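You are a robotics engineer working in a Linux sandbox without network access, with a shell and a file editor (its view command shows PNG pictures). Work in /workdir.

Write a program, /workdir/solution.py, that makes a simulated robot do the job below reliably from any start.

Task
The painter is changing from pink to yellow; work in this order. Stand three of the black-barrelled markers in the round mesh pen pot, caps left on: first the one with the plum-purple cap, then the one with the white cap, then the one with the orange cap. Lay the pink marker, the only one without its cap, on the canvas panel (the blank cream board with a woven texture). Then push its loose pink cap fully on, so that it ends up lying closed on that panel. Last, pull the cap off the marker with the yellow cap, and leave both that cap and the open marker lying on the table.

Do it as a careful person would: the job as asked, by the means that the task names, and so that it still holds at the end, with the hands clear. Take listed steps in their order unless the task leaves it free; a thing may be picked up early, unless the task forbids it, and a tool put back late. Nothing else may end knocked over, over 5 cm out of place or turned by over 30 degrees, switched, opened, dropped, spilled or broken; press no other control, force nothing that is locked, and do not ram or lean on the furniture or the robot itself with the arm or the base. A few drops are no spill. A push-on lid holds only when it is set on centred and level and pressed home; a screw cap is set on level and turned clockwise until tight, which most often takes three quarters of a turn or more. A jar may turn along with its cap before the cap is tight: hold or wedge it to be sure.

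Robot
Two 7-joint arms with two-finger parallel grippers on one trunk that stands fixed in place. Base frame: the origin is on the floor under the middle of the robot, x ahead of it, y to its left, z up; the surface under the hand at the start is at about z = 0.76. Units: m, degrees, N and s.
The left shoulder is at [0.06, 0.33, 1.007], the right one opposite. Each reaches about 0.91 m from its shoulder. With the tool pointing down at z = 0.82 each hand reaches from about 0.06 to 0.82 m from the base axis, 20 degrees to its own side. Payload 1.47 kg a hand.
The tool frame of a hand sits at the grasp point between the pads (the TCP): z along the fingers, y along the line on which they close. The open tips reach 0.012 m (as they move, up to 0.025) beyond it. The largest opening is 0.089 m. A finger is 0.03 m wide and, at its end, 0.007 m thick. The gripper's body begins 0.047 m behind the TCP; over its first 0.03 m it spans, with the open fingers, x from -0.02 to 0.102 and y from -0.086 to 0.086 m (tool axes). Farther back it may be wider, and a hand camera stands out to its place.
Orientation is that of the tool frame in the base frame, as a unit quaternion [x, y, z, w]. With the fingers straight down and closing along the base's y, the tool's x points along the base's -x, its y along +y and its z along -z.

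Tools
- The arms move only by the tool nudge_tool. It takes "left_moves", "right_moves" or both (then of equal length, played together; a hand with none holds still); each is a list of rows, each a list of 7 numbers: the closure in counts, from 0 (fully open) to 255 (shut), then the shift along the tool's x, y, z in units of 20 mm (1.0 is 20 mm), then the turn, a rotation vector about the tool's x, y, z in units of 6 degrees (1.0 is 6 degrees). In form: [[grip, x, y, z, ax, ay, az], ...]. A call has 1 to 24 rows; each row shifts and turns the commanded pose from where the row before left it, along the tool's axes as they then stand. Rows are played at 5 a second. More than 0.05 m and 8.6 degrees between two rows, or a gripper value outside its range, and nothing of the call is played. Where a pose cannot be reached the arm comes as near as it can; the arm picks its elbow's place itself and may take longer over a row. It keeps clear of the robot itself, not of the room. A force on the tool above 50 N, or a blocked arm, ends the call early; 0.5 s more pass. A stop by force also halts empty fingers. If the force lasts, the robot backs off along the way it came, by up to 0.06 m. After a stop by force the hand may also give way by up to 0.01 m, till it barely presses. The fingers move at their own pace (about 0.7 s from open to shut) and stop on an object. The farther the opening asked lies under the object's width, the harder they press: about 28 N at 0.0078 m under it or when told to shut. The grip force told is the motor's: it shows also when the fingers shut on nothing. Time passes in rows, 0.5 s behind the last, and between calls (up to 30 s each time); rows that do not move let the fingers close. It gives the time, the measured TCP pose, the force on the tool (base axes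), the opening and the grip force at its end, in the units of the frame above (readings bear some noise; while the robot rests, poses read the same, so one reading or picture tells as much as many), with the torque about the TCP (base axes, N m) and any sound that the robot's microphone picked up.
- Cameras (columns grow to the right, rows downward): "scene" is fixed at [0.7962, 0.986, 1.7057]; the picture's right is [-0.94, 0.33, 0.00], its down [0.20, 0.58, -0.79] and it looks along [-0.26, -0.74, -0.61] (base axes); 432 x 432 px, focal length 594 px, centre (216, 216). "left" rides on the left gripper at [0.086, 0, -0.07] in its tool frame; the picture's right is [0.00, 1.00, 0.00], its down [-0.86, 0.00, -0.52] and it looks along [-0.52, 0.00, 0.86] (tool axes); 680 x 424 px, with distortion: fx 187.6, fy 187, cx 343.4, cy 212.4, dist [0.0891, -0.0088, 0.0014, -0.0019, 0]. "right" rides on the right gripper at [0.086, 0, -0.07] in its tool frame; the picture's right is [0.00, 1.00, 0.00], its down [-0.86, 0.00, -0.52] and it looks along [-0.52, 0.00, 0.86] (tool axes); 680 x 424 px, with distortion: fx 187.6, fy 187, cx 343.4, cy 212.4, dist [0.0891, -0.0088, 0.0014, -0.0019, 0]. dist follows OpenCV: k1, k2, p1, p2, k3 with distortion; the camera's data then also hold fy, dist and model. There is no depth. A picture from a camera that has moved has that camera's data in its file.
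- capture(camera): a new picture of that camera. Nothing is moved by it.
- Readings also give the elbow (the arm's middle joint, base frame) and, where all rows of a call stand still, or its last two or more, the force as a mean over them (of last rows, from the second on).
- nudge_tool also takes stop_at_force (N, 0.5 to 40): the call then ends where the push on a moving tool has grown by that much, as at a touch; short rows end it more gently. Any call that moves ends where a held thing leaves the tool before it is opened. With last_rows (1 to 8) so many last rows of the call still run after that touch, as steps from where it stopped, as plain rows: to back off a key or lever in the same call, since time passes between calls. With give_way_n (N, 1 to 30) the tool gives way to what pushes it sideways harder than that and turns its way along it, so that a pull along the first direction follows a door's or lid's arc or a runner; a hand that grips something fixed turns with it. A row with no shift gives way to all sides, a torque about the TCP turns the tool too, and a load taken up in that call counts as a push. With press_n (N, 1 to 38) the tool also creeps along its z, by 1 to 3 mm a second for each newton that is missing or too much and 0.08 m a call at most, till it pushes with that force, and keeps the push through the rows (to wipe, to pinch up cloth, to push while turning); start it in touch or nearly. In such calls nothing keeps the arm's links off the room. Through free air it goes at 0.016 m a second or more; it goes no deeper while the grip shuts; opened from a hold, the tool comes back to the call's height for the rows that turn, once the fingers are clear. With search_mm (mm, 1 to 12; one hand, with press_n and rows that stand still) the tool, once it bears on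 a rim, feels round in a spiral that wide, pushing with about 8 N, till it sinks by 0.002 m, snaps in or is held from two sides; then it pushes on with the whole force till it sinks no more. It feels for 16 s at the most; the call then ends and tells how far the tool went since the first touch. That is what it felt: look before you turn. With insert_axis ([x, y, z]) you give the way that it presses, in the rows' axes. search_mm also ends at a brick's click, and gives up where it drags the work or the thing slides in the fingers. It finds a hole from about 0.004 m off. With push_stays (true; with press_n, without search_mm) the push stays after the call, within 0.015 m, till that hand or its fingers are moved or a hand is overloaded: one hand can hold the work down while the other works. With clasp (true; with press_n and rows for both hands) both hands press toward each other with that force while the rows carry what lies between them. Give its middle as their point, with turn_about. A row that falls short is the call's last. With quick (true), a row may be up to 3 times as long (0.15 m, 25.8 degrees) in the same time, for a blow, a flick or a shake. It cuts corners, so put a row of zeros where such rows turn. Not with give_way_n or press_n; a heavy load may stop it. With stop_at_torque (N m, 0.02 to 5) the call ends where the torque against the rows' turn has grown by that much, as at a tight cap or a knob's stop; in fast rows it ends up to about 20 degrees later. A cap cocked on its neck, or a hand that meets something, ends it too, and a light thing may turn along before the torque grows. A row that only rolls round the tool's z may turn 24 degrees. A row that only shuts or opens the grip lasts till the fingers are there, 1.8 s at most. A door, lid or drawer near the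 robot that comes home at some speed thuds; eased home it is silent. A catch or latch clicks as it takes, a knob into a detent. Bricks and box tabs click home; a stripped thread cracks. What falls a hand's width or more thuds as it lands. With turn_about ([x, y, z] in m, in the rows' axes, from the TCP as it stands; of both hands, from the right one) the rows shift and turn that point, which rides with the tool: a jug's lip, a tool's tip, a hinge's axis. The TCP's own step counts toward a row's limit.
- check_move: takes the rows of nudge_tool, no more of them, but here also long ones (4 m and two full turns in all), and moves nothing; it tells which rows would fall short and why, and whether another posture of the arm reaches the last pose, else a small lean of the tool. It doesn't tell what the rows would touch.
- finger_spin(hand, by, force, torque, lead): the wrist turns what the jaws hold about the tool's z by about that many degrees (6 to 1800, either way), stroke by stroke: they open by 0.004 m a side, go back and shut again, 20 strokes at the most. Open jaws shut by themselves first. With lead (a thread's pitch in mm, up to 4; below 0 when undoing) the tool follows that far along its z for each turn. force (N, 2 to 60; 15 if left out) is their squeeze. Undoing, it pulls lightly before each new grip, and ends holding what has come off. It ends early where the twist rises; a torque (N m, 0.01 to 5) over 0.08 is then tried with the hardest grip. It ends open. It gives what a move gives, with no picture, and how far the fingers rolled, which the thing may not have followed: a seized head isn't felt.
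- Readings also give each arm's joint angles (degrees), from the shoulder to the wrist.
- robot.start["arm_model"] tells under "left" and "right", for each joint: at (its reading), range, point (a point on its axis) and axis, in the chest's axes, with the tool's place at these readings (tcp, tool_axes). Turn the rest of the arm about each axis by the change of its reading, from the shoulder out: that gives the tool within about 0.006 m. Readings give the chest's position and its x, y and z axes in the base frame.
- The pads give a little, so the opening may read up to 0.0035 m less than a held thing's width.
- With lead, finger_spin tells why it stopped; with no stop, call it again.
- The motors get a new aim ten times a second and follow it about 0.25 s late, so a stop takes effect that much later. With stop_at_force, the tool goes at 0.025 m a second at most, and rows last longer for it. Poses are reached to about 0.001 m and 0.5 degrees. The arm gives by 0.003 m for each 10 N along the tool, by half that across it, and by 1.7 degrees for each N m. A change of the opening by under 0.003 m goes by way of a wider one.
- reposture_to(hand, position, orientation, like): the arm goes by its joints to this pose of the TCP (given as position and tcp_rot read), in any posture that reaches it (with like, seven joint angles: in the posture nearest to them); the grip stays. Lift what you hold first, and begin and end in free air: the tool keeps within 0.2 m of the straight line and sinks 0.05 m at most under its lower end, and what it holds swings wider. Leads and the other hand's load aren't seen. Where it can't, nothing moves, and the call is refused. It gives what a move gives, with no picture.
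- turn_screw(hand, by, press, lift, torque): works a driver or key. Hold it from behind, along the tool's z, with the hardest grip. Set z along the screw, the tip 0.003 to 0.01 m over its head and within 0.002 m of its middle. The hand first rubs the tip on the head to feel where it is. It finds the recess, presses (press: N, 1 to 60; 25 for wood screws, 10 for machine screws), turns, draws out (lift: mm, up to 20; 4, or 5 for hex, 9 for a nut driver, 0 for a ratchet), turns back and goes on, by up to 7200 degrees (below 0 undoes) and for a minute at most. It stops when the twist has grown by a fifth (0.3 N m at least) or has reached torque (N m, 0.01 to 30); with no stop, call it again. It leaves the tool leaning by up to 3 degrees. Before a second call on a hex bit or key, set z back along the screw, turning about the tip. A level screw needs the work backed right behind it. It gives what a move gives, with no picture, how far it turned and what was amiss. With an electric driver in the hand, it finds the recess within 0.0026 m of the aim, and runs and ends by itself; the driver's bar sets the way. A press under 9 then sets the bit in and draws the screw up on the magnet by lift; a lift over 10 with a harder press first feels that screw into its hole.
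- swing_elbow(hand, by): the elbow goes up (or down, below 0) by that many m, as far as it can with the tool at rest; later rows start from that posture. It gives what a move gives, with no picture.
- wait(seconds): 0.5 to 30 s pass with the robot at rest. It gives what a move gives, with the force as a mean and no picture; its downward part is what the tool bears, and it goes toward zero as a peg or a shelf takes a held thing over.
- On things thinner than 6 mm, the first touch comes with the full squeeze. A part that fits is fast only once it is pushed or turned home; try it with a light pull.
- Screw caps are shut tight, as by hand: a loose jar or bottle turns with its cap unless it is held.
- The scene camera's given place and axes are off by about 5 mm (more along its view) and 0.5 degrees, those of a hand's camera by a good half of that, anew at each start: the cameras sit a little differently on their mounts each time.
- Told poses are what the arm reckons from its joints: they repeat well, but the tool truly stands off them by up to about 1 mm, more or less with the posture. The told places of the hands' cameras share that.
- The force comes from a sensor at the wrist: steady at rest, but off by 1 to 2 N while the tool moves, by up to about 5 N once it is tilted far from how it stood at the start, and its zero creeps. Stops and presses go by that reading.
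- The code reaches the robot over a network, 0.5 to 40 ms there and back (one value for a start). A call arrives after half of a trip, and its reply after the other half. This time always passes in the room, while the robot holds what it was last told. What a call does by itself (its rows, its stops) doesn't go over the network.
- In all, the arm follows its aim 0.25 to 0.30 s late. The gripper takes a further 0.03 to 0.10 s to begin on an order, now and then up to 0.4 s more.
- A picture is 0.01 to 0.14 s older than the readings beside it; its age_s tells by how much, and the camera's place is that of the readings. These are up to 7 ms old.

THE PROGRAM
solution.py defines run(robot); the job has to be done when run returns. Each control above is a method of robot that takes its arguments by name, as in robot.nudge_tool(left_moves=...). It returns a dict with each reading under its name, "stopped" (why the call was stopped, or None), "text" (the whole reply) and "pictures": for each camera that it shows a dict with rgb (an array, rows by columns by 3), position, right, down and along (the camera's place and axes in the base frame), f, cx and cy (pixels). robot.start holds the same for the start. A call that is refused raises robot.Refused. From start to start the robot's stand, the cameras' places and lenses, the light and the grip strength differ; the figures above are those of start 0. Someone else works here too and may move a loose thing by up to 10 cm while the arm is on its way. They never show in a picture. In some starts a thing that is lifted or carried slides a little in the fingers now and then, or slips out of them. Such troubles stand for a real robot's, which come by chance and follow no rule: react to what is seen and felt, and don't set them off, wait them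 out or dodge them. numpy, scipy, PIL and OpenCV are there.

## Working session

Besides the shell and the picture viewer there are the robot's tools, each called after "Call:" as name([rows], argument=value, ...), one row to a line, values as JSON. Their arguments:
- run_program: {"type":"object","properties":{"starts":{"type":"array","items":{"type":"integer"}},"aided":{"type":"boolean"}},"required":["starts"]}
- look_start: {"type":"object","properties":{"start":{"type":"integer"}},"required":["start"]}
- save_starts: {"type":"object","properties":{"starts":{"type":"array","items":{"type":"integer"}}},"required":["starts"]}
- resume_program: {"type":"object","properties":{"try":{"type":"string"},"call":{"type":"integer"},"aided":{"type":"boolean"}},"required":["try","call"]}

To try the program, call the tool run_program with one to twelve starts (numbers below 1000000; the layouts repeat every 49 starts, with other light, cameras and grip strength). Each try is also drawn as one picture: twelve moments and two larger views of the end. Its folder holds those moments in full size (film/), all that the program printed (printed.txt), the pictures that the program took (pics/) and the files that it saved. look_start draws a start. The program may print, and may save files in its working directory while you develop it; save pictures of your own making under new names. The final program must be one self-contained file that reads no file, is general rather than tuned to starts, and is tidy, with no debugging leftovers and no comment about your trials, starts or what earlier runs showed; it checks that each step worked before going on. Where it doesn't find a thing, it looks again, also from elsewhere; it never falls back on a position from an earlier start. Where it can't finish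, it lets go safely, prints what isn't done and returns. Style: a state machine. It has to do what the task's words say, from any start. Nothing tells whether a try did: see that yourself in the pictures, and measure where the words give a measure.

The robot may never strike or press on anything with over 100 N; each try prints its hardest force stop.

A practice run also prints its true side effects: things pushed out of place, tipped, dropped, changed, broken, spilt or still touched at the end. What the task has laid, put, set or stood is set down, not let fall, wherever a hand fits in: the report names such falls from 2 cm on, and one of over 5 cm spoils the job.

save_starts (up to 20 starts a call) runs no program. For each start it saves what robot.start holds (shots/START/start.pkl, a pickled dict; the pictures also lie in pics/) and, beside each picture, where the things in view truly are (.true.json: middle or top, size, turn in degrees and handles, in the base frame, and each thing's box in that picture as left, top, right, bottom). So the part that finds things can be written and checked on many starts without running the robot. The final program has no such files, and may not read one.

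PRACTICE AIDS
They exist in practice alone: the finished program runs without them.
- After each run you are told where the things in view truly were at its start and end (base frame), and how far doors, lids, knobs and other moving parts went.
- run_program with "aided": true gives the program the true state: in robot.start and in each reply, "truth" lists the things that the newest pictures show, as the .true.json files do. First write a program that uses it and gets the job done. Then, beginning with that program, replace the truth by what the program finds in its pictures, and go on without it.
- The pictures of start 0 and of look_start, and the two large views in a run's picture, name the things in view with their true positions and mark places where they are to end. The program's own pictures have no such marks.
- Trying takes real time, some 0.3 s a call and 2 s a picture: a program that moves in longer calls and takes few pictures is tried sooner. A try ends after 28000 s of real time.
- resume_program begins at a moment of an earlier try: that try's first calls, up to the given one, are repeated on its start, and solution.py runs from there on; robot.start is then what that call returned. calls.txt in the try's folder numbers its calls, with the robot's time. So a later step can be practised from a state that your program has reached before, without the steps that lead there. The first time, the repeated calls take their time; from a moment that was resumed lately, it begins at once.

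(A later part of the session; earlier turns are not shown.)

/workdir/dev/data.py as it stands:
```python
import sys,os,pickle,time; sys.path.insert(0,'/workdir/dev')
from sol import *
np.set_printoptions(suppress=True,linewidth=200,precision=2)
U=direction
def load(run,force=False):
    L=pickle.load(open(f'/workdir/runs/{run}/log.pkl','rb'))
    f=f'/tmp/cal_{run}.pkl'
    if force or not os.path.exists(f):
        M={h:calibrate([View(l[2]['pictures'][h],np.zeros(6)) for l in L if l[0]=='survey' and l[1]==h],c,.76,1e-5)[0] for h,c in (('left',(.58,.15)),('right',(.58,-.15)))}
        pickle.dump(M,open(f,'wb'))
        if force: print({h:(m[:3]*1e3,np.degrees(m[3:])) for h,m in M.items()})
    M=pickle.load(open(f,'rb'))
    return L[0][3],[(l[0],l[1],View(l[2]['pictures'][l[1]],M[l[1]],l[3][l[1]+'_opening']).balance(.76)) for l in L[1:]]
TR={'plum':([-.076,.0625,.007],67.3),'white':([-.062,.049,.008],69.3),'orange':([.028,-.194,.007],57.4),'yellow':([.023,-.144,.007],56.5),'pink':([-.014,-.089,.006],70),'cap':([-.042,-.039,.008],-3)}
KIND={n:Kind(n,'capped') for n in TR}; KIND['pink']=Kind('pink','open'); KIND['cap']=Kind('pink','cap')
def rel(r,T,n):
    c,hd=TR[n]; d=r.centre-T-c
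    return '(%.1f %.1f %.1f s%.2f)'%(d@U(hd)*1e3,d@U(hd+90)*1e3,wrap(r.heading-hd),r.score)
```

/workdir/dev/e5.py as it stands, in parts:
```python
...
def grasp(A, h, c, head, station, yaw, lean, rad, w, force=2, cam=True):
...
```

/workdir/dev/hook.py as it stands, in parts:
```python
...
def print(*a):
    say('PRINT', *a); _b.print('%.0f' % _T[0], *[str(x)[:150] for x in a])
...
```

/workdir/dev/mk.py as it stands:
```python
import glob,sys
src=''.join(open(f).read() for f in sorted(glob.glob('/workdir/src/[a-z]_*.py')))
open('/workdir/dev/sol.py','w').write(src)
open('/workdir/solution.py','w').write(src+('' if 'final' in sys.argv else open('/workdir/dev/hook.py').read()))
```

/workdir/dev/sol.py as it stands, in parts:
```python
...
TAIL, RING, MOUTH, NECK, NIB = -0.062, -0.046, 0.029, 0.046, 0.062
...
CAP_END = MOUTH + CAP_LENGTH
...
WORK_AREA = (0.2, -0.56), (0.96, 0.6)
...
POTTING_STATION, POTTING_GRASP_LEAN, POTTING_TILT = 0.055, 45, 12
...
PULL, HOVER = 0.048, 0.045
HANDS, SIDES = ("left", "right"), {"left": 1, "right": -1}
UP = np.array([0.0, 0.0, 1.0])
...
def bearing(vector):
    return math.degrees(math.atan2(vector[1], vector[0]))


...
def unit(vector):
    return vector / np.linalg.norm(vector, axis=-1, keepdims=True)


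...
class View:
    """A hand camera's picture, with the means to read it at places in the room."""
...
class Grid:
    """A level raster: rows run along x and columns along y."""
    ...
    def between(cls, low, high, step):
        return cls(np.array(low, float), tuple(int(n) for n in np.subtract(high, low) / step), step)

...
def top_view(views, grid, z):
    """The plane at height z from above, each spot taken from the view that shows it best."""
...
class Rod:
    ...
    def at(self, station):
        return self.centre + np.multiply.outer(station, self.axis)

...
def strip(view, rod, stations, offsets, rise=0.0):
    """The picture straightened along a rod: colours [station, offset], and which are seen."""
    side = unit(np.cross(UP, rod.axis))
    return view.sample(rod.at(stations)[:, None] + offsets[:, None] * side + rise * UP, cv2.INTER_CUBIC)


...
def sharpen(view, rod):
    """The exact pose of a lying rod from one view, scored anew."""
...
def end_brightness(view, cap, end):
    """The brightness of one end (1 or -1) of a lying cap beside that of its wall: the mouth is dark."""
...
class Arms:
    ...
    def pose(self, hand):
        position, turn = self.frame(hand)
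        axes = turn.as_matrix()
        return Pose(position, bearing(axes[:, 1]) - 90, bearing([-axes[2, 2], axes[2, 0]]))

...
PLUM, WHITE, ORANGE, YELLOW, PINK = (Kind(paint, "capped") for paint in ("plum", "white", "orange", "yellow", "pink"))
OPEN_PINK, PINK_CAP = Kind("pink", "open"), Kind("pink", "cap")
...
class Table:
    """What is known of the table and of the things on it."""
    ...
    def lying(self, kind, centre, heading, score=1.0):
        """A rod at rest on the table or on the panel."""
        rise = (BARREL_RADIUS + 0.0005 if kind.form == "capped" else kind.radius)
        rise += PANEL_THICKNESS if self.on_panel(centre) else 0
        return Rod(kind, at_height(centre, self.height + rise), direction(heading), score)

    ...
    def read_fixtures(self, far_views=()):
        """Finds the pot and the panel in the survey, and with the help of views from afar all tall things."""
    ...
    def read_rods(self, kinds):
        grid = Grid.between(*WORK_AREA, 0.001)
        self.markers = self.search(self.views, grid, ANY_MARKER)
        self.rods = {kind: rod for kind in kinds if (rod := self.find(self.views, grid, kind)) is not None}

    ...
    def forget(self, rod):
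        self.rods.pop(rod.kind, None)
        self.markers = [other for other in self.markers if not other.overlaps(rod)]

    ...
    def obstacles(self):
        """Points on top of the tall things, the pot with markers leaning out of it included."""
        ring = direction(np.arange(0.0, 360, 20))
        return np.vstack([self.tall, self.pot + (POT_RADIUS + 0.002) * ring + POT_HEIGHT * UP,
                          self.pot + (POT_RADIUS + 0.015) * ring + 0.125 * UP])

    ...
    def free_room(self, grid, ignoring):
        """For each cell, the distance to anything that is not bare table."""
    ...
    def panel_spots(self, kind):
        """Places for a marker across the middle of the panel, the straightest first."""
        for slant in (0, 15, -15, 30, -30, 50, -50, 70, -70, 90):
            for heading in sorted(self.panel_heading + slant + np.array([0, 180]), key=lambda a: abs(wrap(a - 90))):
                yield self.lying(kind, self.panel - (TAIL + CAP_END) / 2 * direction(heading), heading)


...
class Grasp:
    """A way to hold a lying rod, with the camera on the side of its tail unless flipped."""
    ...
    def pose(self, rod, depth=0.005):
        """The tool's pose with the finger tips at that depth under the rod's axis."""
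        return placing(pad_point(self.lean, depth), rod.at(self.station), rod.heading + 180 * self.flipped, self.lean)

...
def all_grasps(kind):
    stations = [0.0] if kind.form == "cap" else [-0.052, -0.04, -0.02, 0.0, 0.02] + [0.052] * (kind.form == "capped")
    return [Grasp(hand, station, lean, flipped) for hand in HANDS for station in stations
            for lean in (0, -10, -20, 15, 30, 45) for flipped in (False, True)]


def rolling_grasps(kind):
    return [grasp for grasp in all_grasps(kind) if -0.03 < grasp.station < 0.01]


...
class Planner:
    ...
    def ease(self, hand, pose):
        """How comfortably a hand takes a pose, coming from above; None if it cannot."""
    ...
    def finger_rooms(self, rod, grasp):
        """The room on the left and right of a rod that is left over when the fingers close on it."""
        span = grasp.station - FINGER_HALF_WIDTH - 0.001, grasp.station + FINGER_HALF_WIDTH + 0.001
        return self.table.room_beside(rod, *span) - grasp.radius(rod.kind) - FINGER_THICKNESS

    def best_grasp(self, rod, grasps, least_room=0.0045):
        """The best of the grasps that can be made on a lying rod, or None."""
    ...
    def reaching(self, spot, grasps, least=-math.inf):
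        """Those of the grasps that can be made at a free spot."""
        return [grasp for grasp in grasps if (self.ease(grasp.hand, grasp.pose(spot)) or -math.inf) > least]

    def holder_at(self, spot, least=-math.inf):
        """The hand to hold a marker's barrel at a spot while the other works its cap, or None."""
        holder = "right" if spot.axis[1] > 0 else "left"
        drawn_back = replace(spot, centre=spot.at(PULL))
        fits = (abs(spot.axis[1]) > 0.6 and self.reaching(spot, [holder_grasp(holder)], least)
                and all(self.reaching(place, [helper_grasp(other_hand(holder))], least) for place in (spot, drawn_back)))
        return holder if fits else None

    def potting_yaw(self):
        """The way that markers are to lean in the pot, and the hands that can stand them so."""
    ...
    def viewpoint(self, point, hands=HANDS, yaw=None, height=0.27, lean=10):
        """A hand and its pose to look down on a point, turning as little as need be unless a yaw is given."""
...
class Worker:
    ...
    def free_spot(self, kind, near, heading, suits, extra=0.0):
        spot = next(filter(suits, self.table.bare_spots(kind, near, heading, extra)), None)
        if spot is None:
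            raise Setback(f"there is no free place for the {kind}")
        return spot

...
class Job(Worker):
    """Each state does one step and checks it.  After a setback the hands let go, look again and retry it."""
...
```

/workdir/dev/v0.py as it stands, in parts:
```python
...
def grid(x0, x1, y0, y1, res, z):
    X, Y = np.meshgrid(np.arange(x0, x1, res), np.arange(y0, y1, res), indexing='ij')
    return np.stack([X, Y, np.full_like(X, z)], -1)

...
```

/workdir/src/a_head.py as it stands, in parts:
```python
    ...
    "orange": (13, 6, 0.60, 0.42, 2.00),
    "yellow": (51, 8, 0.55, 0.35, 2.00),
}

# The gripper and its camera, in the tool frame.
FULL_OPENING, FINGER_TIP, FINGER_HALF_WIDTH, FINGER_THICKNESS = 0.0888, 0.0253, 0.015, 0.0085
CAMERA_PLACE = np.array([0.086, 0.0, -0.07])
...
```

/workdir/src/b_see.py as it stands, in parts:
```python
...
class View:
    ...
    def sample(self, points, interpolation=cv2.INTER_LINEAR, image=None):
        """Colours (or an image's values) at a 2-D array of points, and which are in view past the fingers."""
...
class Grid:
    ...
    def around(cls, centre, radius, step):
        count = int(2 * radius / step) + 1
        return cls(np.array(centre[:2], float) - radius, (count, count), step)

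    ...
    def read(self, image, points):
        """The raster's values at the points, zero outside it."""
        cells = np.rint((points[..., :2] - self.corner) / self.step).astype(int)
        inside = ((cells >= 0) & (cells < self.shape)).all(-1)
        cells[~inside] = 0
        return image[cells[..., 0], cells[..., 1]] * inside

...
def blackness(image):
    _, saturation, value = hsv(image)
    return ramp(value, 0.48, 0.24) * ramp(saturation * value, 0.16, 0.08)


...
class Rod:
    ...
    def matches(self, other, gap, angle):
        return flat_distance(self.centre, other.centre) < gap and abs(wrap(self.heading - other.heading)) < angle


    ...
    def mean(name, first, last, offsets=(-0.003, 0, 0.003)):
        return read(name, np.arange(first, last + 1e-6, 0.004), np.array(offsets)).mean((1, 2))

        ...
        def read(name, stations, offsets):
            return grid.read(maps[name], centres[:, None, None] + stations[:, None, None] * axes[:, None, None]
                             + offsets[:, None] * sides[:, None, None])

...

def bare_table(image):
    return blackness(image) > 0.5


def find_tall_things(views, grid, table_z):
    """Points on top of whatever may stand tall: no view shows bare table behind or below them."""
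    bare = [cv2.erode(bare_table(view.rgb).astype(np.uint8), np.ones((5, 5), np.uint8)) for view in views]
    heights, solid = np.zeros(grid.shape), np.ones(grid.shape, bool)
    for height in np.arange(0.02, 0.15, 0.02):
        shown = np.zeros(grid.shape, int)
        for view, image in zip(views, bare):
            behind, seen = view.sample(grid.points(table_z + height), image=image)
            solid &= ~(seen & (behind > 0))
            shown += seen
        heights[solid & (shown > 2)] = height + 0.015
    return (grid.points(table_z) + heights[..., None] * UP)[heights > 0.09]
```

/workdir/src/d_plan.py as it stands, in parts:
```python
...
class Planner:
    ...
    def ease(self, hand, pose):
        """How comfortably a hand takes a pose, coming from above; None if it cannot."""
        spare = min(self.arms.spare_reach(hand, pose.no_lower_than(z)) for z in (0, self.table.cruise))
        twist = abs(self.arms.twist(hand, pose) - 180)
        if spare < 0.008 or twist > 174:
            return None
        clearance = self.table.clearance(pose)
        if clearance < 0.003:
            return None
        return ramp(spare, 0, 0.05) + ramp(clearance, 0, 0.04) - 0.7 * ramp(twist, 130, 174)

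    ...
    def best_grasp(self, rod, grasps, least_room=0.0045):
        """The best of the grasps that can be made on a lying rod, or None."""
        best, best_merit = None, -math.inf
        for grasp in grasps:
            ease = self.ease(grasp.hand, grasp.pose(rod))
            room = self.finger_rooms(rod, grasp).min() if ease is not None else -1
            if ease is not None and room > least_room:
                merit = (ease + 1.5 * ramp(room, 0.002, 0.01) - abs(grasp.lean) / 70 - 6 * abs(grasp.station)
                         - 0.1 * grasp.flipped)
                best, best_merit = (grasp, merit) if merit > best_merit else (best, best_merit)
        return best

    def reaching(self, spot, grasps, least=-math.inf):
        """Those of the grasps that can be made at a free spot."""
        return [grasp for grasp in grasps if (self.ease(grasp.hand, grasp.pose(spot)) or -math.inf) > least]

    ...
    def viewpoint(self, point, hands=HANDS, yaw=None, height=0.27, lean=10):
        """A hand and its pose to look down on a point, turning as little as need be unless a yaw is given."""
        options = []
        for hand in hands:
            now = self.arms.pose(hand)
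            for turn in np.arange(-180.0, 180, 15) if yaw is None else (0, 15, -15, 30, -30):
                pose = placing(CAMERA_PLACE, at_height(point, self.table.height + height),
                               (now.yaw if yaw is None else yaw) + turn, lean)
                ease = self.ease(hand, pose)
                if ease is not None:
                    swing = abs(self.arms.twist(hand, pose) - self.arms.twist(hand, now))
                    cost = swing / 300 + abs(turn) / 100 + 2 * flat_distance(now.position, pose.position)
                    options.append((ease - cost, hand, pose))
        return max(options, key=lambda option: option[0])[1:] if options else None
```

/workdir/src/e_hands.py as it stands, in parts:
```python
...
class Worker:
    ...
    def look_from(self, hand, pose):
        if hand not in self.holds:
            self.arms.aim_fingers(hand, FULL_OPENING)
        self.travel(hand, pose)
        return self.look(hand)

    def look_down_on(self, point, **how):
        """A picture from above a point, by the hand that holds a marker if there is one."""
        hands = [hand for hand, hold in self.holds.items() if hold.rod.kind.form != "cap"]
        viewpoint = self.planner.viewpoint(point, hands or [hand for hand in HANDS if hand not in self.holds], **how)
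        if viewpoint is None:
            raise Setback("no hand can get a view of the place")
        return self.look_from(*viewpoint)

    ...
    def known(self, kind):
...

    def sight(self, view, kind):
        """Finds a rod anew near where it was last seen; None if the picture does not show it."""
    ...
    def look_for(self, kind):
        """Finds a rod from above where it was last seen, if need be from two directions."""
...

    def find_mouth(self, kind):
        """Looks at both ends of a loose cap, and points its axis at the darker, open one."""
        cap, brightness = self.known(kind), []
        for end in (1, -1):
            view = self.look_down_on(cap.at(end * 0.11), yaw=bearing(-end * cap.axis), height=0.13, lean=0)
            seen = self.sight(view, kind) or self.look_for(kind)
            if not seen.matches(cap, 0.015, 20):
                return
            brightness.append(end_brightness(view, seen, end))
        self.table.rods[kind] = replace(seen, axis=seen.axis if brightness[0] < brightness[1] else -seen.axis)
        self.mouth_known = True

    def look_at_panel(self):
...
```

```bash
cd /workdir/dev && cat > t9.py <<'EOF'
from data import *
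class R: pass
out=[]
for run,st in (('007_start1',1),('007_start2',2),('007_start21',21),('007_start25',25)):
    T,V=load(run); S=[v for n,h,v in V if n=='survey']
    r=R(); r.start=pickle.load(open(f'/workdir/shots/{st}/start.pkl','rb'))
    M=pickle.load(open(f'/tmp/cal_{run}.pkl','rb'))
    J=Job(r); tb=J.table; tb.views=S; P=J.planner
    t=time.time(); tb.read_fixtures([View(r.start['pictures'][h],M[h]) for h in HANDS]); print(run,'fix',tb.pot-T,tb.panel-T,tb.panel_heading,len(tb.tall),tb.near_edge-T[0],'%.1fs'%(time.time()-t))
    t=time.time(); s=J.free_spot(PINK_CAP,np.array([.58,-.15,.9]),0,lambda s:P.reaching(s,[Grasp('right',0,0)],1.0)); print('touch',s.centre,s.heading,'%.1fs'%(time.time()-t))
    t=time.time(); tb.read_rods(J.loose); print(len(tb.markers),list(map(str,tb.rods)),'%.1fs'%(time.time()-t))
    yaw,hands=P.potting_yaw(); print('potting',yaw,hands)
    for k in (PLUM,WHITE,ORANGE):
        rod=tb.rods[k]; W=[Grasp(h,POTTING_STATION,POTTING_GRASP_LEAN) for h in hands]
        t=time.time(); print(k,P.best_grasp(rod,W),P.best_grasp(rod,all_grasps(k)),P.best_grasp(rod,rolling_grasps(k),-math.inf),[(P.ease(g.hand,g.pose(rod)),P.finger_rooms(rod,g)*1e3) for g in W],'%.1fs'%(time.time()-t))
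        g=P.best_grasp(rod,all_grasps(k)) or P.best_grasp(rod,rolling_grasps(k),-math.inf)
        t=time.time(); s=J.free_spot(k,rod.centre,rod.heading,lambda s:P.reaching(s,[g],.8) and P.reaching(s,W,1.5)); print('   stage',s.centre,s.heading,'%.1fs'%(time.time()-t))
        tb.forget(rod)
    for s in tb.panel_spots(OPEN_PINK):
        if P.holder_at(s): print('panel',s.centre,s.heading,P.holder_at(s)); break
    gr=[g for g in all_grasps(OPEN_PINK) if abs(g.lean)<25]
    print('pink',P.best_grasp(tb.rods[OPEN_PINK],P.reaching(s,gr)))
    print('cap',P.best_grasp(tb.rods[PINK_CAP],[Grasp('left',-.003,-15)]),tb.rods[PINK_CAP].heading)
    rod=tb.rods[YELLOW]; t=time.time(); s=J.free_spot(YELLOW,rod.centre,rod.heading,lambda s:P.holder_at(s,.9),PULL); print('yellow',s.centre,s.heading,'%.1fs'%(time.time()-t),P.best_grasp(rod,P.reaching(s,[g for g in all_grasps(YELLOW) if abs(g.lean)<35])))
    print('view pot',P.viewpoint(tb.pot,height=.3),'panel',P.viewpoint(tb.panel))
    cap=tb.rods[PINK_CAP]
    for end in (1,-1): print('mouth',P.viewpoint(cap.at(end*.11),yaw=bearing(-end*cap.axis),height=.13,lean=0))
    G=Grid.between(*WORK_AREA,.002); im,seen=top_view(S,G,.767); im=(im[...,::-1].clip(0,1)*255).astype(np.uint8).copy()
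    room=tb.free_room(G,None); im[...,1]=np.maximum(im[...,1],(room.clip(0,.06)*2000).astype(np.uint8))
    px=lambda p: tuple(int(x) for x in ((p[:2]-G.corner)/G.step)[::-1])
    for p in tb.obstacles(): cv2.circle(im,px(p),2,(255,int((p[2]-.82)*2550),0),-1)
    cv2.arrowedLine(im,px(s.at(TAIL)),px(s.at(CAP_END+PULL)),(0,255,255),1)
    out.append(im[::-1,::-1])
cv2.imwrite('/tmp/m.png',np.vstack([np.hstack(out[:2]),np.hstack(out[2:])]))
EOF
python3 t9.py
```

```text
007_start1 fix [-0.24 -0.15  0.  ] [-0.29  0.1   0.  ] 90.0 40 -0.3819999999999999 2.9s
touch [ 0.58 -0.22  0.77] 45.0 0.3s
11 ['capped plum marker', 'capped white marker', 'capped orange marker', 'capped yellow marker', 'open pink marker', 'pink cap'] 17.0s
potting 250.0 ['left', 'right']
capped plum marker None None Grasp(hand='left', station=0.0, lean=45, flipped=False) [(np.float64(1.6296077716895843), array([24.5 , -7.57])), (None, array([24.5 , -7.57]))] 0.2s
   stage [0.54 0.28 0.77] 150.0 0.5s
capped white marker Grasp(hand='left', station=0.055, lean=45, flipped=False) Grasp(hand='left', station=0.052, lean=-10, flipped=True) Grasp(hand='left', station=0.0, lean=30, flipped=False) [(np.float64(1.4724212890123942), array([24.5, 24.5])), (None, array([24.5, 24.5]))] 0.1s
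   stage [0.54 0.28 0.77] 150.0 0.5s
capped orange marker None Grasp(hand='right', station=-0.02, lean=15, flipped=True) Grasp(hand='right', station=-0.02, lean=15, flipped=True) [(None, array([-7.79, 12.49])), (None, array([-7.79, 12.49]))] 0.1s
   stage [ 0.44 -0.38  0.77] 59.99999999999999 0.4s
panel [0.43 0.14 0.77] 90.0 right
pink Grasp(hand='right', station=0.0, lean=-20, flipped=False)
cap None -6.572938697683465
yellow [ 0.4  -0.38  0.77] 90.0 0.4s Grasp(hand='right', station=-0.052, lean=-10, flipped=False)
view pot ('right', Pose(position=array([ 0.54, -0.14,  0.98]), yaw=np.float64(-30.0), lean=10)) panel ('left', Pose(position=array([0.49, 0.18, 0.95]), yaw=np.float64(30.114591520828995), lean=10))
mouth None
mouth ('right', Pose(position=array([ 0.64, -0.03,  0.82]), yaw=-36.57293869768347, lean=0))
007_start2 fix [-0.24 -0.15  0.  ] [-0.29  0.1   0.  ] 90.0 7 -0.382 2.1s
touch [ 0.52 -0.18  0.77] 0.0 0.3s
11 ['capped plum marker', 'capped white marker', 'capped orange marker', 'capped yellow marker', 'open pink marker', 'pink cap'] 19.3s
potting 250.0 ['left', 'right']
capped plum marker None None Grasp(hand='left', station=0.0, lean=0, flipped=False) [(np.float64(2.0), array([24.5 , -7.38])), (None, array([24.5 , -7.38]))] 0.3s
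   stage [0.46 0.34 0.77] 135.0 0.6s
capped white marker Grasp(hand='left', station=0.055, lean=45, flipped=False) Grasp(hand='left', station=0.0, lean=0, flipped=False) Grasp(hand='left', station=0.0, lean=0, flipped=False) [(np.float64(2.0), array([24.5, 24.5])), (None, array([24.5, 24.5]))] 0.3s
   stage [0.46 0.34 0.77] 135.0 0.6s
capped orange marker None Grasp(hand='right', station=-0.052, lean=0, flipped=True) Grasp(hand='right', station=-0.02, lean=15, flipped=True) [(None, array([-5.28, 11.83])), (None, array([-5.28, 11.83]))] 0.1s
   stage [ 0.4  -0.3   0.77] 119.99999999999999 0.6s
panel [0.38 0.2  0.77] 90.0 right
pink Grasp(hand='right', station=0.0, lean=15, flipped=True)
cap None 174.5193892912063
yellow [ 0.4  -0.36  0.77] 75.0 0.5s Grasp(hand='right', station=-0.052, lean=0, flipped=True)
view pot ('right', Pose(position=array([ 0.5 , -0.07,  0.98]), yaw=np.float64(-15.0), lean=10)) panel ('left', Pose(position=array([0.44, 0.24, 0.95]), yaw=np.float64(29.88540802080385), lean=10))
mouth ('right', Pose(position=array([0.6 , 0.04, 0.82]), yaw=-20.480610708793705, lean=0))
mouth ('left', Pose(position=array([0.65, 0.06, 0.82]), yaw=174.5193892912063, lean=0))
007_start21 fix [-0.24 -0.15  0.  ] [-0.29  0.1   0.  ] 90.0 42 -0.3759999999999999 2.7s
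touch [ 0.46 -0.3   0.77] -14.999999999999996 0.4s
13 ['capped plum marker', 'capped white marker', 'capped orange marker', 'capped yellow marker', 'open pink marker', 'pink cap'] 19.5s
potting 250.0 ['left', 'right']
capped plum marker None None Grasp(hand='left', station=0.0, lean=30, flipped=False) [(np.float64(1.5660239592875227), array([24.5 , -6.91])), (None, array([24.5 , -6.91]))] 0.2s
   stage [0.54 0.28 0.77] 150.0 0.6s
capped white marker Grasp(hand='left', station=0.055, lean=45, flipped=False) Grasp(hand='left', station=0.052, lean=-10, flipped=True) Grasp(hand='left', station=0.0, lean=30, flipped=False) [(np.float64(1.2655895032760962), array([24.5, 24.5])), (None, array([24.5, 24.5]))] 0.1s
   stage [0.54 0.28 0.77] 150.0 0.6s
capped orange marker None Grasp(hand='right', station=-0.02, lean=15, flipped=True) Grasp(hand='right', station=-0.02, lean=15, flipped=True) [(None, array([-8.77, 11.93])), (None, array([-8.77, 11.93]))] 0.1s
   stage [ 0.44 -0.38  0.77] 59.99999999999999 0.6s
panel [0.43 0.14 0.77] 90.0 right
pink Grasp(hand='right', station=0.0, lean=-20, flipped=False)
cap None -4.637112438610068
yellow [ 0.42 -0.34  0.77] -75.00000000000003 0.5s Grasp(hand='right', station=-0.052, lean=-10, flipped=False)
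view pot ('right', Pose(position=array([ 0.54, -0.14,  0.98]), yaw=np.float64(-30.114591406237793), lean=10)) panel ('left', Pose(position=array([0.5 , 0.18, 0.95]), yaw=np.float64(30.11459197919615), lean=10))
mouth None
mouth ('right', Pose(position=array([ 0.64, -0.03,  0.82]), yaw=-34.63711243861007, lean=0))
007_start25 fix [-0.24 -0.15  0.  ] [-0.29  0.1   0.  ] 90.0 10 -0.378 2.8s
touch [ 0.52 -0.18  0.77] 0.0 0.4s
12 ['capped plum marker', 'capped white marker', 'capped orange marker', 'capped yellow marker', 'open pink marker', 'pink cap'] 21.3s
potting 250.0 ['left', 'right']
capped plum marker None None Grasp(hand='left', station=0.0, lean=0, flipped=False) [(np.float64(2.0), array([24.5, -6.3])), (None, array([24.5, -6.3]))] 0.3s
   stage [0.46 0.34 0.77] 135.0 0.7s
capped white marker Grasp(hand='left', station=0.055, lean=45, flipped=False) Grasp(hand='left', station=0.0, lean=0, flipped=False) Grasp(hand='left', station=0.0, lean=0, flipped=False) [(np.float64(2.0), array([24.5, 24.5])), (None, array([24.5, 24.5]))] 0.3s
   stage [0.46 0.34 0.77] 135.0 0.6s
capped orange marker None Grasp(hand='right', station=-0.052, lean=0, flipped=True) Grasp(hand='right', station=-0.02, lean=15, flipped=True) [(None, array([-6.01, 14.83])), (None, array([-6.01, 14.83]))] 0.1s
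   stage [ 0.4  -0.3   0.77] 119.99999999999999 0.6s
pink Grasp(hand='right', station=-0.02, lean=-10, flipped=False)
cap None 174.00000000000003
yellow [ 0.4  -0.36  0.77] 75.0 0.5s Grasp(hand='right', station=-0.052, lean=0, flipped=True)
view pot ('right', Pose(position=array([ 0.5 , -0.07,  0.98]), yaw=np.float64(-15.0), lean=10)) panel ('left', Pose(position=array([0.44, 0.24, 0.95]), yaw=np.float64(29.885408479171005), lean=10))
mouth ('right', Pose(position=array([0.59, 0.02, 0.82]), yaw=-36.0, lean=0))
mouth ('left', Pose(position=array([0.65, 0.06, 0.82]), yaw=174.00000000000003, lean=0))
```

View /tmp/m.png

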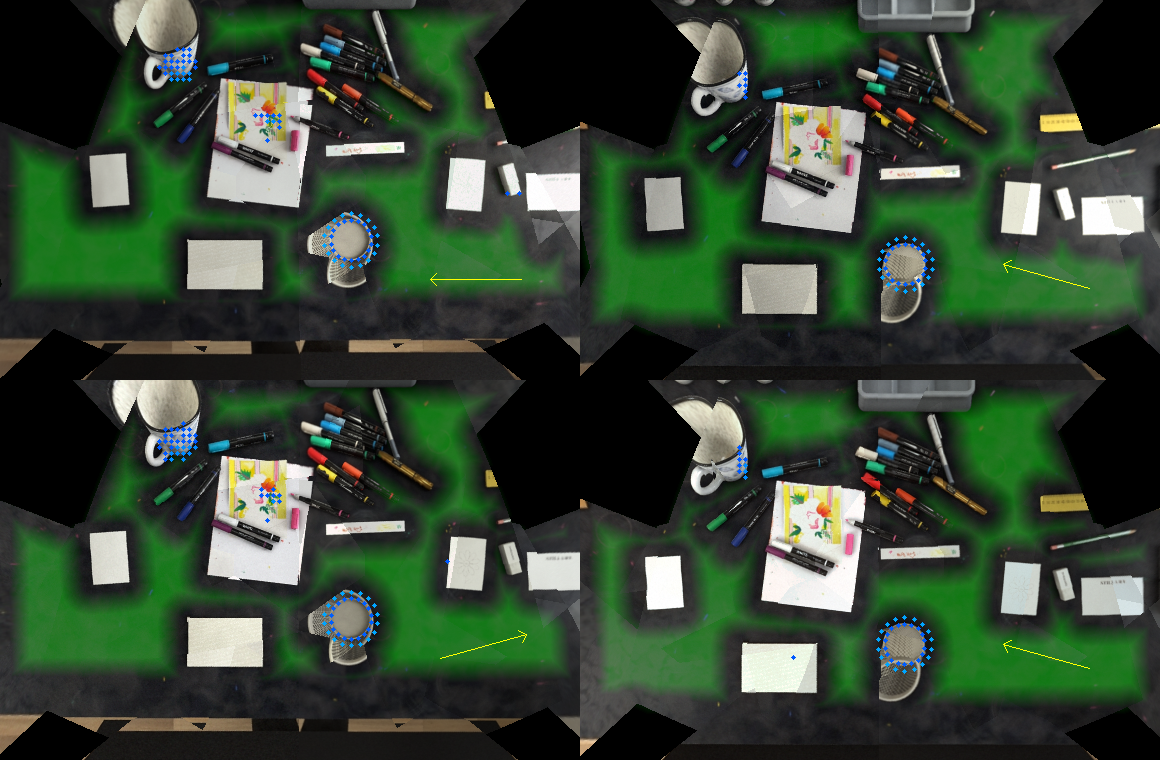

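```bash
cd /workdir && python3 - <<'EOF'
import re
s=open('src/b_see.py').read()
i=s.index('\n\n\n\ndef bare_table')
s=s[:i]+'''


def bare_table(image):
    return blackness(image) > 0.5


def find_tall_things(views, grid, table_z):
    """Points on top of whatever stands tall: they hide table that is known to be bare, and no view looks through."""
    images = [bare_table(view.rgb).astype(np.uint8) for view in views]
    images = [cv2.erode(image, np.ones((5, 5), np.uint8)) + cv2.dilate(image, np.ones((3, 3), np.uint8))
              for image in images]
    wide = Grid.around(np.mean(WORK_AREA, 0), 0.9, 0.006)
    samples = [view.sample(wide.points(table_z), cv2.INTER_NEAREST, image) for view, image in zip(views, images)]
    bare = np.any([seen & (values == 2) for values, seen in samples], 0)
    heights, solid = np.zeros(grid.shape), np.ones(grid.shape, bool)
    for height in np.arange(0.02, 0.15, 0.02):
        points, hiding = grid.points(table_z + height), np.zeros(grid.shape, int)
        for view, image in zip(views, images):
            values, seen = view.sample(points, cv2.INTER_NEAREST, image)
            behind = points + (points - view.position) * height / (view.position[2] - table_z - height)
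            solid &= ~(seen & (values == 2))
            hiding += seen & (values == 0) & wide.read(bare, behind)
        heights[solid & (hiding > 1)] = height + 0.015
    return (grid.points(table_z) + heights[..., None] * UP)[heights > 0.06]
'''
open('src/b_see.py','w').write(s)
EOF
python3 dev/mk.py; cd dev; sed -i 's/t=time.time(); tb.read_rods(J.loose)/t=time.time(); import hashlib; f="\/tmp\/rods_"+run; (os.path.exists(f) or (tb.read_rods(J.loose),pickle.dump((tb.markers,tb.rods),open(f,"wb")))); tb.markers,tb.rods=pickle.load(open(f,"rb"))/' t9.py; python3 t9.py | grep -E "fix|panel|cap N|cap G|mouth"; python3 -c "
import cv2; im=cv2.imread('/tmp/m.png'); cv2.imwrite('/tmp/m.png',cv2.resize(im,None,fx=.75,fy=.75,interpolation=cv2.INTER_AREA))"
```

```text
007_start1 fix [-0.24 -0.15  0.  ] [-0.29  0.1   0.  ] 90.0 23 -0.3819999999999999 3.2s
panel [0.43 0.14 0.77] 90.0 right
cap Grasp(hand='left', station=-0.003, lean=-15, flipped=False) -6.572938697683465
view pot ('right', Pose(position=array([ 0.54, -0.14,  0.98]), yaw=np.float64(-30.0), lean=10)) panel ('left', Pose(position=array([0.49, 0.18, 0.95]), yaw=np.float64(30.114591520828995), lean=10))
mouth None
mouth ('left', Pose(position=array([0.65, 0.06, 0.82]), yaw=23.427061302316535, lean=0))
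007_start2 fix [-0.24 -0.15  0.  ] [-0.29  0.1   0.  ] 90.0 11 -0.382 2.8s
panel [0.38 0.2  0.77] 90.0 right
cap None 174.5193892912063
view pot ('right', Pose(position=array([ 0.5 , -0.07,  0.98]), yaw=np.float64(-15.0), lean=10)) panel ('left', Pose(position=array([0.44, 0.24, 0.95]), yaw=np.float64(29.88540802080385), lean=10))
mouth ('right', Pose(position=array([0.6 , 0.04, 0.82]), yaw=-20.480610708793705, lean=0))
mouth ('left', Pose(position=array([0.65, 0.06, 0.82]), yaw=174.5193892912063, lean=0))
007_start21 fix [-0.24 -0.15  0.  ] [-0.29  0.1   0.  ] 90.0 27 -0.3759999999999999 2.1s
panel [0.43 0.14 0.77] 90.0 right
cap Grasp(hand='left', station=-0.003, lean=-15, flipped=False) -4.637112438610068
view pot ('right', Pose(position=array([ 0.54, -0.14,  0.98]), yaw=np.float64(-30.114591406237793), lean=10)) panel ('left', Pose(position=array([0.5 , 0.18, 0.95]), yaw=np.float64(30.11459197919615), lean=10))
mouth None
mouth ('left', Pose(position=array([0.65, 0.06, 0.82]), yaw=25.362887561389933, lean=0))
007_start25 fix [-0.24 -0.15  0.  ] [-0.29  0.1   0.  ] 90.0 15 -0.378 2.8s
panel [0.38 0.2  0.77] 90.0 right
cap None 174.00000000000003
view pot ('right', Pose(position=array([ 0.5 , -0.07,  0.98]), yaw=np.float64(-15.0), lean=10)) panel ('left', Pose(position=array([0.44, 0.24, 0.95]), yaw=np.float64(29.885408479171005), lean=10))
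mouth ('right', Pose(position=array([0.59, 0.02, 0.82]), yaw=-36.0, lean=0))
mouth ('left', Pose(position=array([0.65, 0.06, 0.82]), yaw=174.00000000000003, lean=0))
```

View /tmp/m.png

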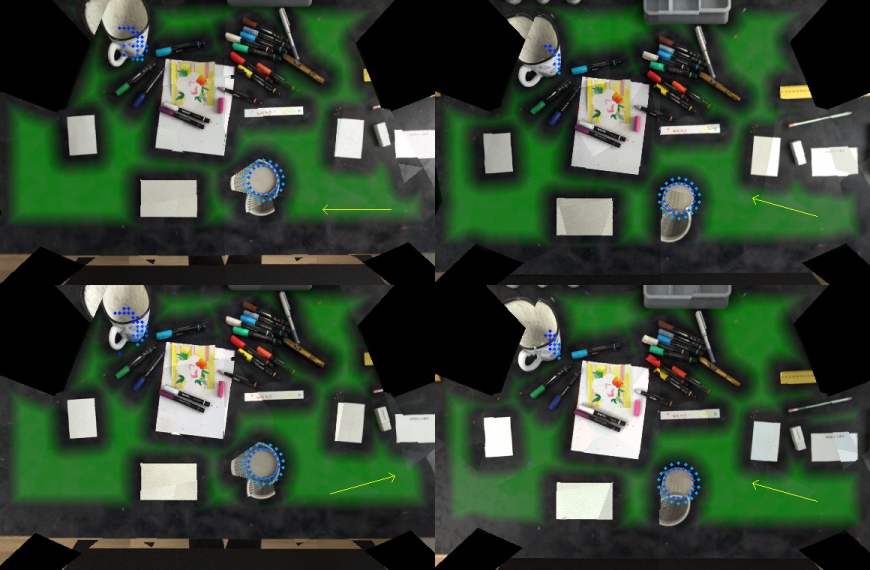

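```bash
cd /workdir/dev && cat t5.py; cat > t5.py <<'EOF'
from data import *
for run in ('007_start1','007_start2','007_start21','007_start25'):
    T,V=load(run); tb=Table(); tb.panel=T+[-.29,.1,0]; tb.panel_heading=90
    for n,h,v in V:
        c=tb.lying(PINK_CAP,T+TR['cap'][0],-4)
        d=v.position-c.centre
        if np.linalg.norm(d)>.36 or not strip(v,c,np.array([-.02,.02]),np.array([0.]))[1].all(): continue
        r=sharpen(v,c)
        if r.score<.4: continue
        e=np.sign(d@r.axis)
        print(run,n,h,'mouth ' if e>0 else 'closed','dist %.2f cos %.2f'%(np.linalg.norm(d),abs(unit(d)@r.axis)),'%.2f'%end_brightness(v,r,e),rel(r,T,'cap'))
EOF
python3 t5.py | sort -k4,4 -k8,8n
```

```text
from data import *
G=Grid.between((.22,-.5),(.92,.55),.001)
for run in ('007_start1','007_start2','007_start21','007_start25'):
    T,V=load(run,True); S=[v for n,h,v in V if n=='survey']
    for n in TR:
        t=time.time(); R=find_rods(S,G,.767,KIND[n],.1); print(' ',n,[rel(r,T,n) for r in R[:3]],'%.1fs'%(time.time()-t),end=' | ')
        for m,h,v in V:
            if m==n or (m,n)==('plum','white'):
                R=find_rods([v],Grid.around(T+TR[n][0],.17,.001),.767,KIND[n],.1)
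                print(rel(sharpen(v,R[0]),T,n) if R else None,end=' ')
                if n=='cap': print('%d %.2f'%end_brightness(v,sharpen(v,R[0])),end=' ')
        print()
    t=time.time(); p,s=find_pot(S,Grid.between((.22,-.5),(.92,.55),.0015),.76); print('  pot',(p-T-[-.24,-.15,0])*1e3,s,time.time()-t)
    p,s=find_pot([v for n,h,v in V if n=='pot'],Grid.around(p,.16,.001),.76); print('  pot',(p-T-[-.24,-.15,0])*1e3,s)
    t=time.time(); p,hd,s=find_panel(S,Grid.between((.22,-.5),(.92,.55),.002),.76); print('  panel',(p-T-[-.29,.1,0])*1e3,hd,s,time.time()-t)
007_start21 pink right closed dist 0.20 cos 0.02 0.86 (1.3 1.2 2.7 s0.76)
007_start21 survey left closed dist 0.29 cos 0.09 0.81 (3.7 -2.7 -4.1 s0.97)
007_start1 survey left closed dist 0.29 cos 0.10 0.72 (-0.8 -2.4 -3.5 s0.96)
007_start2 survey left closed dist 0.24 cos 0.12 0.78 (0.2 -1.2 -2.3 s0.97)
007_start2 survey right closed dist 0.36 cos 0.12 0.90 (1.2 -0.3 -2.3 s0.96)
007_start25 survey right closed dist 0.36 cos 0.13 0.88 (2.5 1.3 -2.1 s0.99)
007_start25 survey left closed dist 0.25 cos 0.14 0.87 (2.2 -0.9 -2.3 s0.99)
007_start2 survey left closed dist 0.31 cos 0.20 0.71 (0.2 -1.1 -2.9 s0.96)
007_start25 survey left closed dist 0.32 cos 0.21 0.78 (2.2 -1.2 -2.9 s0.99)
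007_start2 plum left closed dist 0.20 cos 0.23 0.60 (0.7 -1.9 -2.8 s0.98)
007_start1 plum left closed dist 0.21 cos 0.24 0.66 (-0.3 -2.5 -1.7 s0.96)
007_start21 plum left closed dist 0.21 cos 0.24 0.63 (3.0 -2.3 -2.3 s0.98)
007_start25 plum left closed dist 0.21 cos 0.25 0.82 (2.0 -1.7 -2.5 s0.99)
007_start1 pink left closed dist 0.18 cos 0.26 0.68 (-0.0 -1.1 -2.8 s0.99)
007_start25 survey left closed dist 0.31 cos 0.27 0.78 (2.0 -1.6 -4.9 s0.99)
007_start2 survey left closed dist 0.30 cos 0.28 0.64 (0.2 -1.2 -4.8 s0.97)
007_start1 survey right closed dist 0.34 cos 0.29 0.71 (-1.3 -2.0 -2.9 s0.85)
007_start21 survey right closed dist 0.35 cos 0.29 0.71 (1.7 -2.6 -1.7 s0.97)
007_start2 cap left closed dist 0.18 cos 0.32 0.63 (0.7 -0.0 -2.3 s0.95)
007_start25 cap left closed dist 0.18 cos 0.33 0.80 (2.0 0.4 -1.7 s0.99)
007_start1 cap left closed dist 0.19 cos 0.34 0.59 (-0.0 -0.9 -1.7 s0.98)
007_start2 survey right closed dist 0.33 cos 0.34 0.60 (1.8 0.3 -1.6 s1.00)
007_start21 cap left closed dist 0.19 cos 0.34 0.59 (2.0 -1.8 -2.8 s0.98)
007_start21 pink left closed dist 0.19 cos 0.34 0.58 (2.0 -1.8 -2.8 s0.98)
007_start1 survey left closed dist 0.34 cos 0.36 0.63 (-0.5 -2.0 -3.6 s0.95)
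007_start21 survey left closed dist 0.34 cos 0.36 0.64 (4.2 -2.5 -3.5 s0.97)
007_start25 survey right closed dist 0.34 cos 0.36 0.66 (3.0 2.3 -0.2 s1.00)
007_start1 survey left closed dist 0.35 cos 0.41 0.64 (-0.0 -3.0 -4.8 s0.98)
007_start2 plum left closed dist 0.17 cos 0.41 0.51 (0.5 -0.9 -2.8 s0.97)
007_start21 plum left closed dist 0.17 cos 0.41 0.55 (3.7 -1.5 -2.3 s0.98)
007_start1 plum left closed dist 0.17 cos 0.42 0.57 (-0.5 -1.8 -2.3 s0.97)
007_start21 survey left closed dist 0.35 cos 0.42 0.69 (4.7 -4.0 -6.0 s0.96)
007_start25 plum left closed dist 0.17 cos 0.42 0.74 (2.2 -1.1 -2.3 s0.98)
007_start1 survey right closed dist 0.33 cos 0.48 0.59 (-1.8 -2.0 -5.2 s0.91)
007_start25 survey left closed dist 0.29 cos 0.48 0.82 (2.0 -1.2 -2.8 s0.99)
007_start2 survey left closed dist 0.28 cos 0.49 0.53 (0.5 -0.9 -2.8 s0.97)
007_start21 survey right closed dist 0.34 cos 0.52 0.50 (0.7 -1.6 -1.0 s0.99)
007_start1 survey left closed dist 0.33 cos 0.60 0.61 (-0.0 -2.0 -4.8 s0.96)
007_start21 survey left closed dist 0.33 cos 0.60 0.61 (-1.3 -1.8 -4.1 s0.96)
007_start2 pink right mouth  dist 0.19 cos 0.00 0.83 (1.5 0.3 0.3 s0.92)
007_start1 pink right mouth  dist 0.19 cos 0.02 0.92 (-0.8 -2.1 -0.3 s0.90)
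007_start1 survey right mouth  dist 0.30 cos 0.02 0.92 (-0.8 -1.5 -3.5 s0.89)
007_start21 survey right mouth  dist 0.30 cos 0.02 0.84 (1.7 -1.4 -1.7 s0.99)
007_start25 pink left mouth  dist 0.19 cos 0.07 0.86 (1.0 1.2 -2.1 s0.99)
007_start2 pink left mouth  dist 0.19 cos 0.10 0.79 (-0.2 0.9 -3.5 s0.93)
007_start25 survey left mouth  dist 0.27 cos 0.10 0.81 (2.0 -1.4 -2.8 s0.99)
007_start2 survey left mouth  dist 0.26 cos 0.11 0.69 (0.2 -0.9 -2.9 s0.96)
007_start25 pink right mouth  dist 0.20 cos 0.12 0.93 (1.4 4.6 -8.5 s0.62)
007_start25 survey right mouth  dist 0.34 cos 0.15 0.73 (1.3 2.7 0.4 s1.00)
007_start2 survey right mouth  dist 0.34 cos 0.16 0.76 (0.8 0.5 -1.9 s0.99)
007_start21 orange right mouth  dist 0.23 cos 0.37 0.38 (1.7 -1.1 2.7 s1.00)
007_start25 orange right mouth  dist 0.23 cos 0.40 0.37 (0.8 2.6 -1.6 s0.99)
007_start1 orange right mouth  dist 0.23 cos 0.42 0.34 (-0.3 -1.9 -3.4 s0.99)
007_start2 orange right mouth  dist 0.24 cos 0.44 0.36 (0.8 -0.3 -4.1 s0.99)
007_start1 cap left mouth  dist 0.18 cos 0.48 0.28 (-0.3 -1.0 -2.3 s0.95)
007_start25 cap left mouth  dist 0.18 cos 0.49 0.28 (2.0 0.5 -2.3 s0.99)
007_start2 cap left mouth  dist 0.17 cos 0.50 0.22 (0.2 -0.1 -2.8 s0.96)
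007_start21 cap left mouth  dist 0.18 cos 0.51 0.29 (3.2 -1.9 -2.9 s0.96)
```

```bash
cd /workdir && python3 - <<'EOF'
def sub(f,a,b,n=1):
    s=open(f).read(); assert s.count(a)>=1,(f,a); assert n==0 or s.count(a)==n,(f,a,s.count(a)); open(f,'w').write(s.replace(a,b))
P='src/d_plan.py'
sub(P,'''coming from above; None if it cannot."""''','''coming from above; minus infinity if it cannot."""''')
sub(P,'''        if spare < 0.008 or twist > 174:
            return None
        clearance = self.table.clearance(pose)
        if clearance < 0.003:
            return None
''','''        if spare < 0.008 or twist > 174 or (clearance := self.table.clearance(pose)) < 0.003:
            return -math.inf
''')
sub(P,'''            ease = self.ease(grasp.hand, grasp.pose(rod))
            room = self.finger_rooms(rod, grasp).min() if ease is not None else -1
            if ease is not None and room > least_room:
''','''            ease = self.ease(grasp.hand, grasp.pose(rod))
            if ease > -math.inf and (room := self.finger_rooms(rod, grasp).min()) > least_room:
''')
sub(P,'''if (self.ease(grasp.hand, grasp.pose(spot)) or -math.inf) > least]''','''if self.ease(grasp.hand, grasp.pose(spot)) > least]''')
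sub(P,'''                if ease is not None:
''','''                if ease > -math.inf:
''')
E='src/e_hands.py'
sub(E,'''        """Looks at both ends of a loose cap, and points its axis at the darker, open one."""
        cap, brightness = self.known(kind), []
        for end in (1, -1):
            view = self.look_down_on(cap.at(end * 0.11), yaw=bearing(-end * cap.axis), height=0.13, lean=0)
            seen = self.sight(view, kind) or self.look_for(kind)
            if not seen.matches(cap, 0.015, 20):
                return
            brightness.append(end_brightness(view, seen, end))
        self.table.rods[kind] = replace(seen, axis=seen.axis if brightness[0] < brightness[1] else -seen.axis)
        self.mouth_known = True
''','''        """Looks at the ends of a loose cap, and points its axis at the dark, open one."""
        cap, brightness = self.known(kind), {1: MOUTH_BRIGHTNESS, -1: MOUTH_BRIGHTNESS}
        hands = [hand for hand in HANDS if hand not in self.holds]
        for end in brightness:
            viewpoint = self.planner.viewpoint(cap.at(end * 0.085), hands, bearing(-end * cap.axis), 0.13, 0)
            if viewpoint is not None:
                view = self.look_from(*viewpoint)
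                if not (self.sight(view, kind) or self.look_for(kind)).matches(cap, 0.015, 20):
                    return
                brightness[end] = end_brightness(view, self.known(kind), end)
        cap = self.known(kind)
        self.table.rods[kind] = replace(cap, axis=cap.axis * min(brightness, key=brightness.get))
        self.mouth_known = True
''')
sub('src/a_head.py','''    "yellow": (51, 8, 0.55, 0.35, 2.00),
}
''','''    "yellow": (51, 8, 0.55, 0.35, 2.00),
}
# Beside a cap's wall, its mouth is darker than this and its closed end brighter.
MOUTH_BRIGHTNESS = 0.42
''')
EOF
cat > dev/ed.py <<'EOF'
import os; os.chdir('/workdir')
H,B,C,P,E,J=['src/'+n for n in ('a_head.py','b_see.py','c_move.py','d_plan.py','e_hands.py','f_job.py')]
def sub(f,a,b,n=1):
    s=open(f).read(); assert s.count(a)>=1,(f,a); assert n==0 or s.count(a)==n,(f,a,s.count(a)); open(f,'w').write(s.replace(a,b))
def between(f,a,b,new):
    s=open(f).read(); assert s.count(a)==1,(f,a,s.count(a)); i=s.index(a); j=s.index(b,i+len(a)) if b else len(s); open(f,'w').write(s[:i]+new+s[j:])
EOF
python3 dev/mk.py; cd dev; python3 t9.py | grep -E "mouth|Error|touch"
```

```text
touch [ 0.58 -0.22  0.77] 45.0 0.4s
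mouth None
mouth ('left', Pose(position=array([0.65, 0.06, 0.82]), yaw=23.427061302316535, lean=0))
touch [ 0.52 -0.18  0.77] 0.0 0.3s
mouth ('right', Pose(position=array([0.6 , 0.04, 0.82]), yaw=-20.480610708793705, lean=0))
mouth ('left', Pose(position=array([0.65, 0.06, 0.82]), yaw=174.5193892912063, lean=0))
touch [ 0.46 -0.3   0.77] -14.999999999999996 0.3s
mouth None
mouth ('left', Pose(position=array([0.65, 0.06, 0.82]), yaw=25.362887561389933, lean=0))
touch [ 0.52 -0.18  0.77] 0.0 0.3s
mouth ('right', Pose(position=array([0.59, 0.02, 0.82]), yaw=-36.0, lean=0))
mouth ('left', Pose(position=array([0.65, 0.06, 0.82]), yaw=174.00000000000003, lean=0))
```

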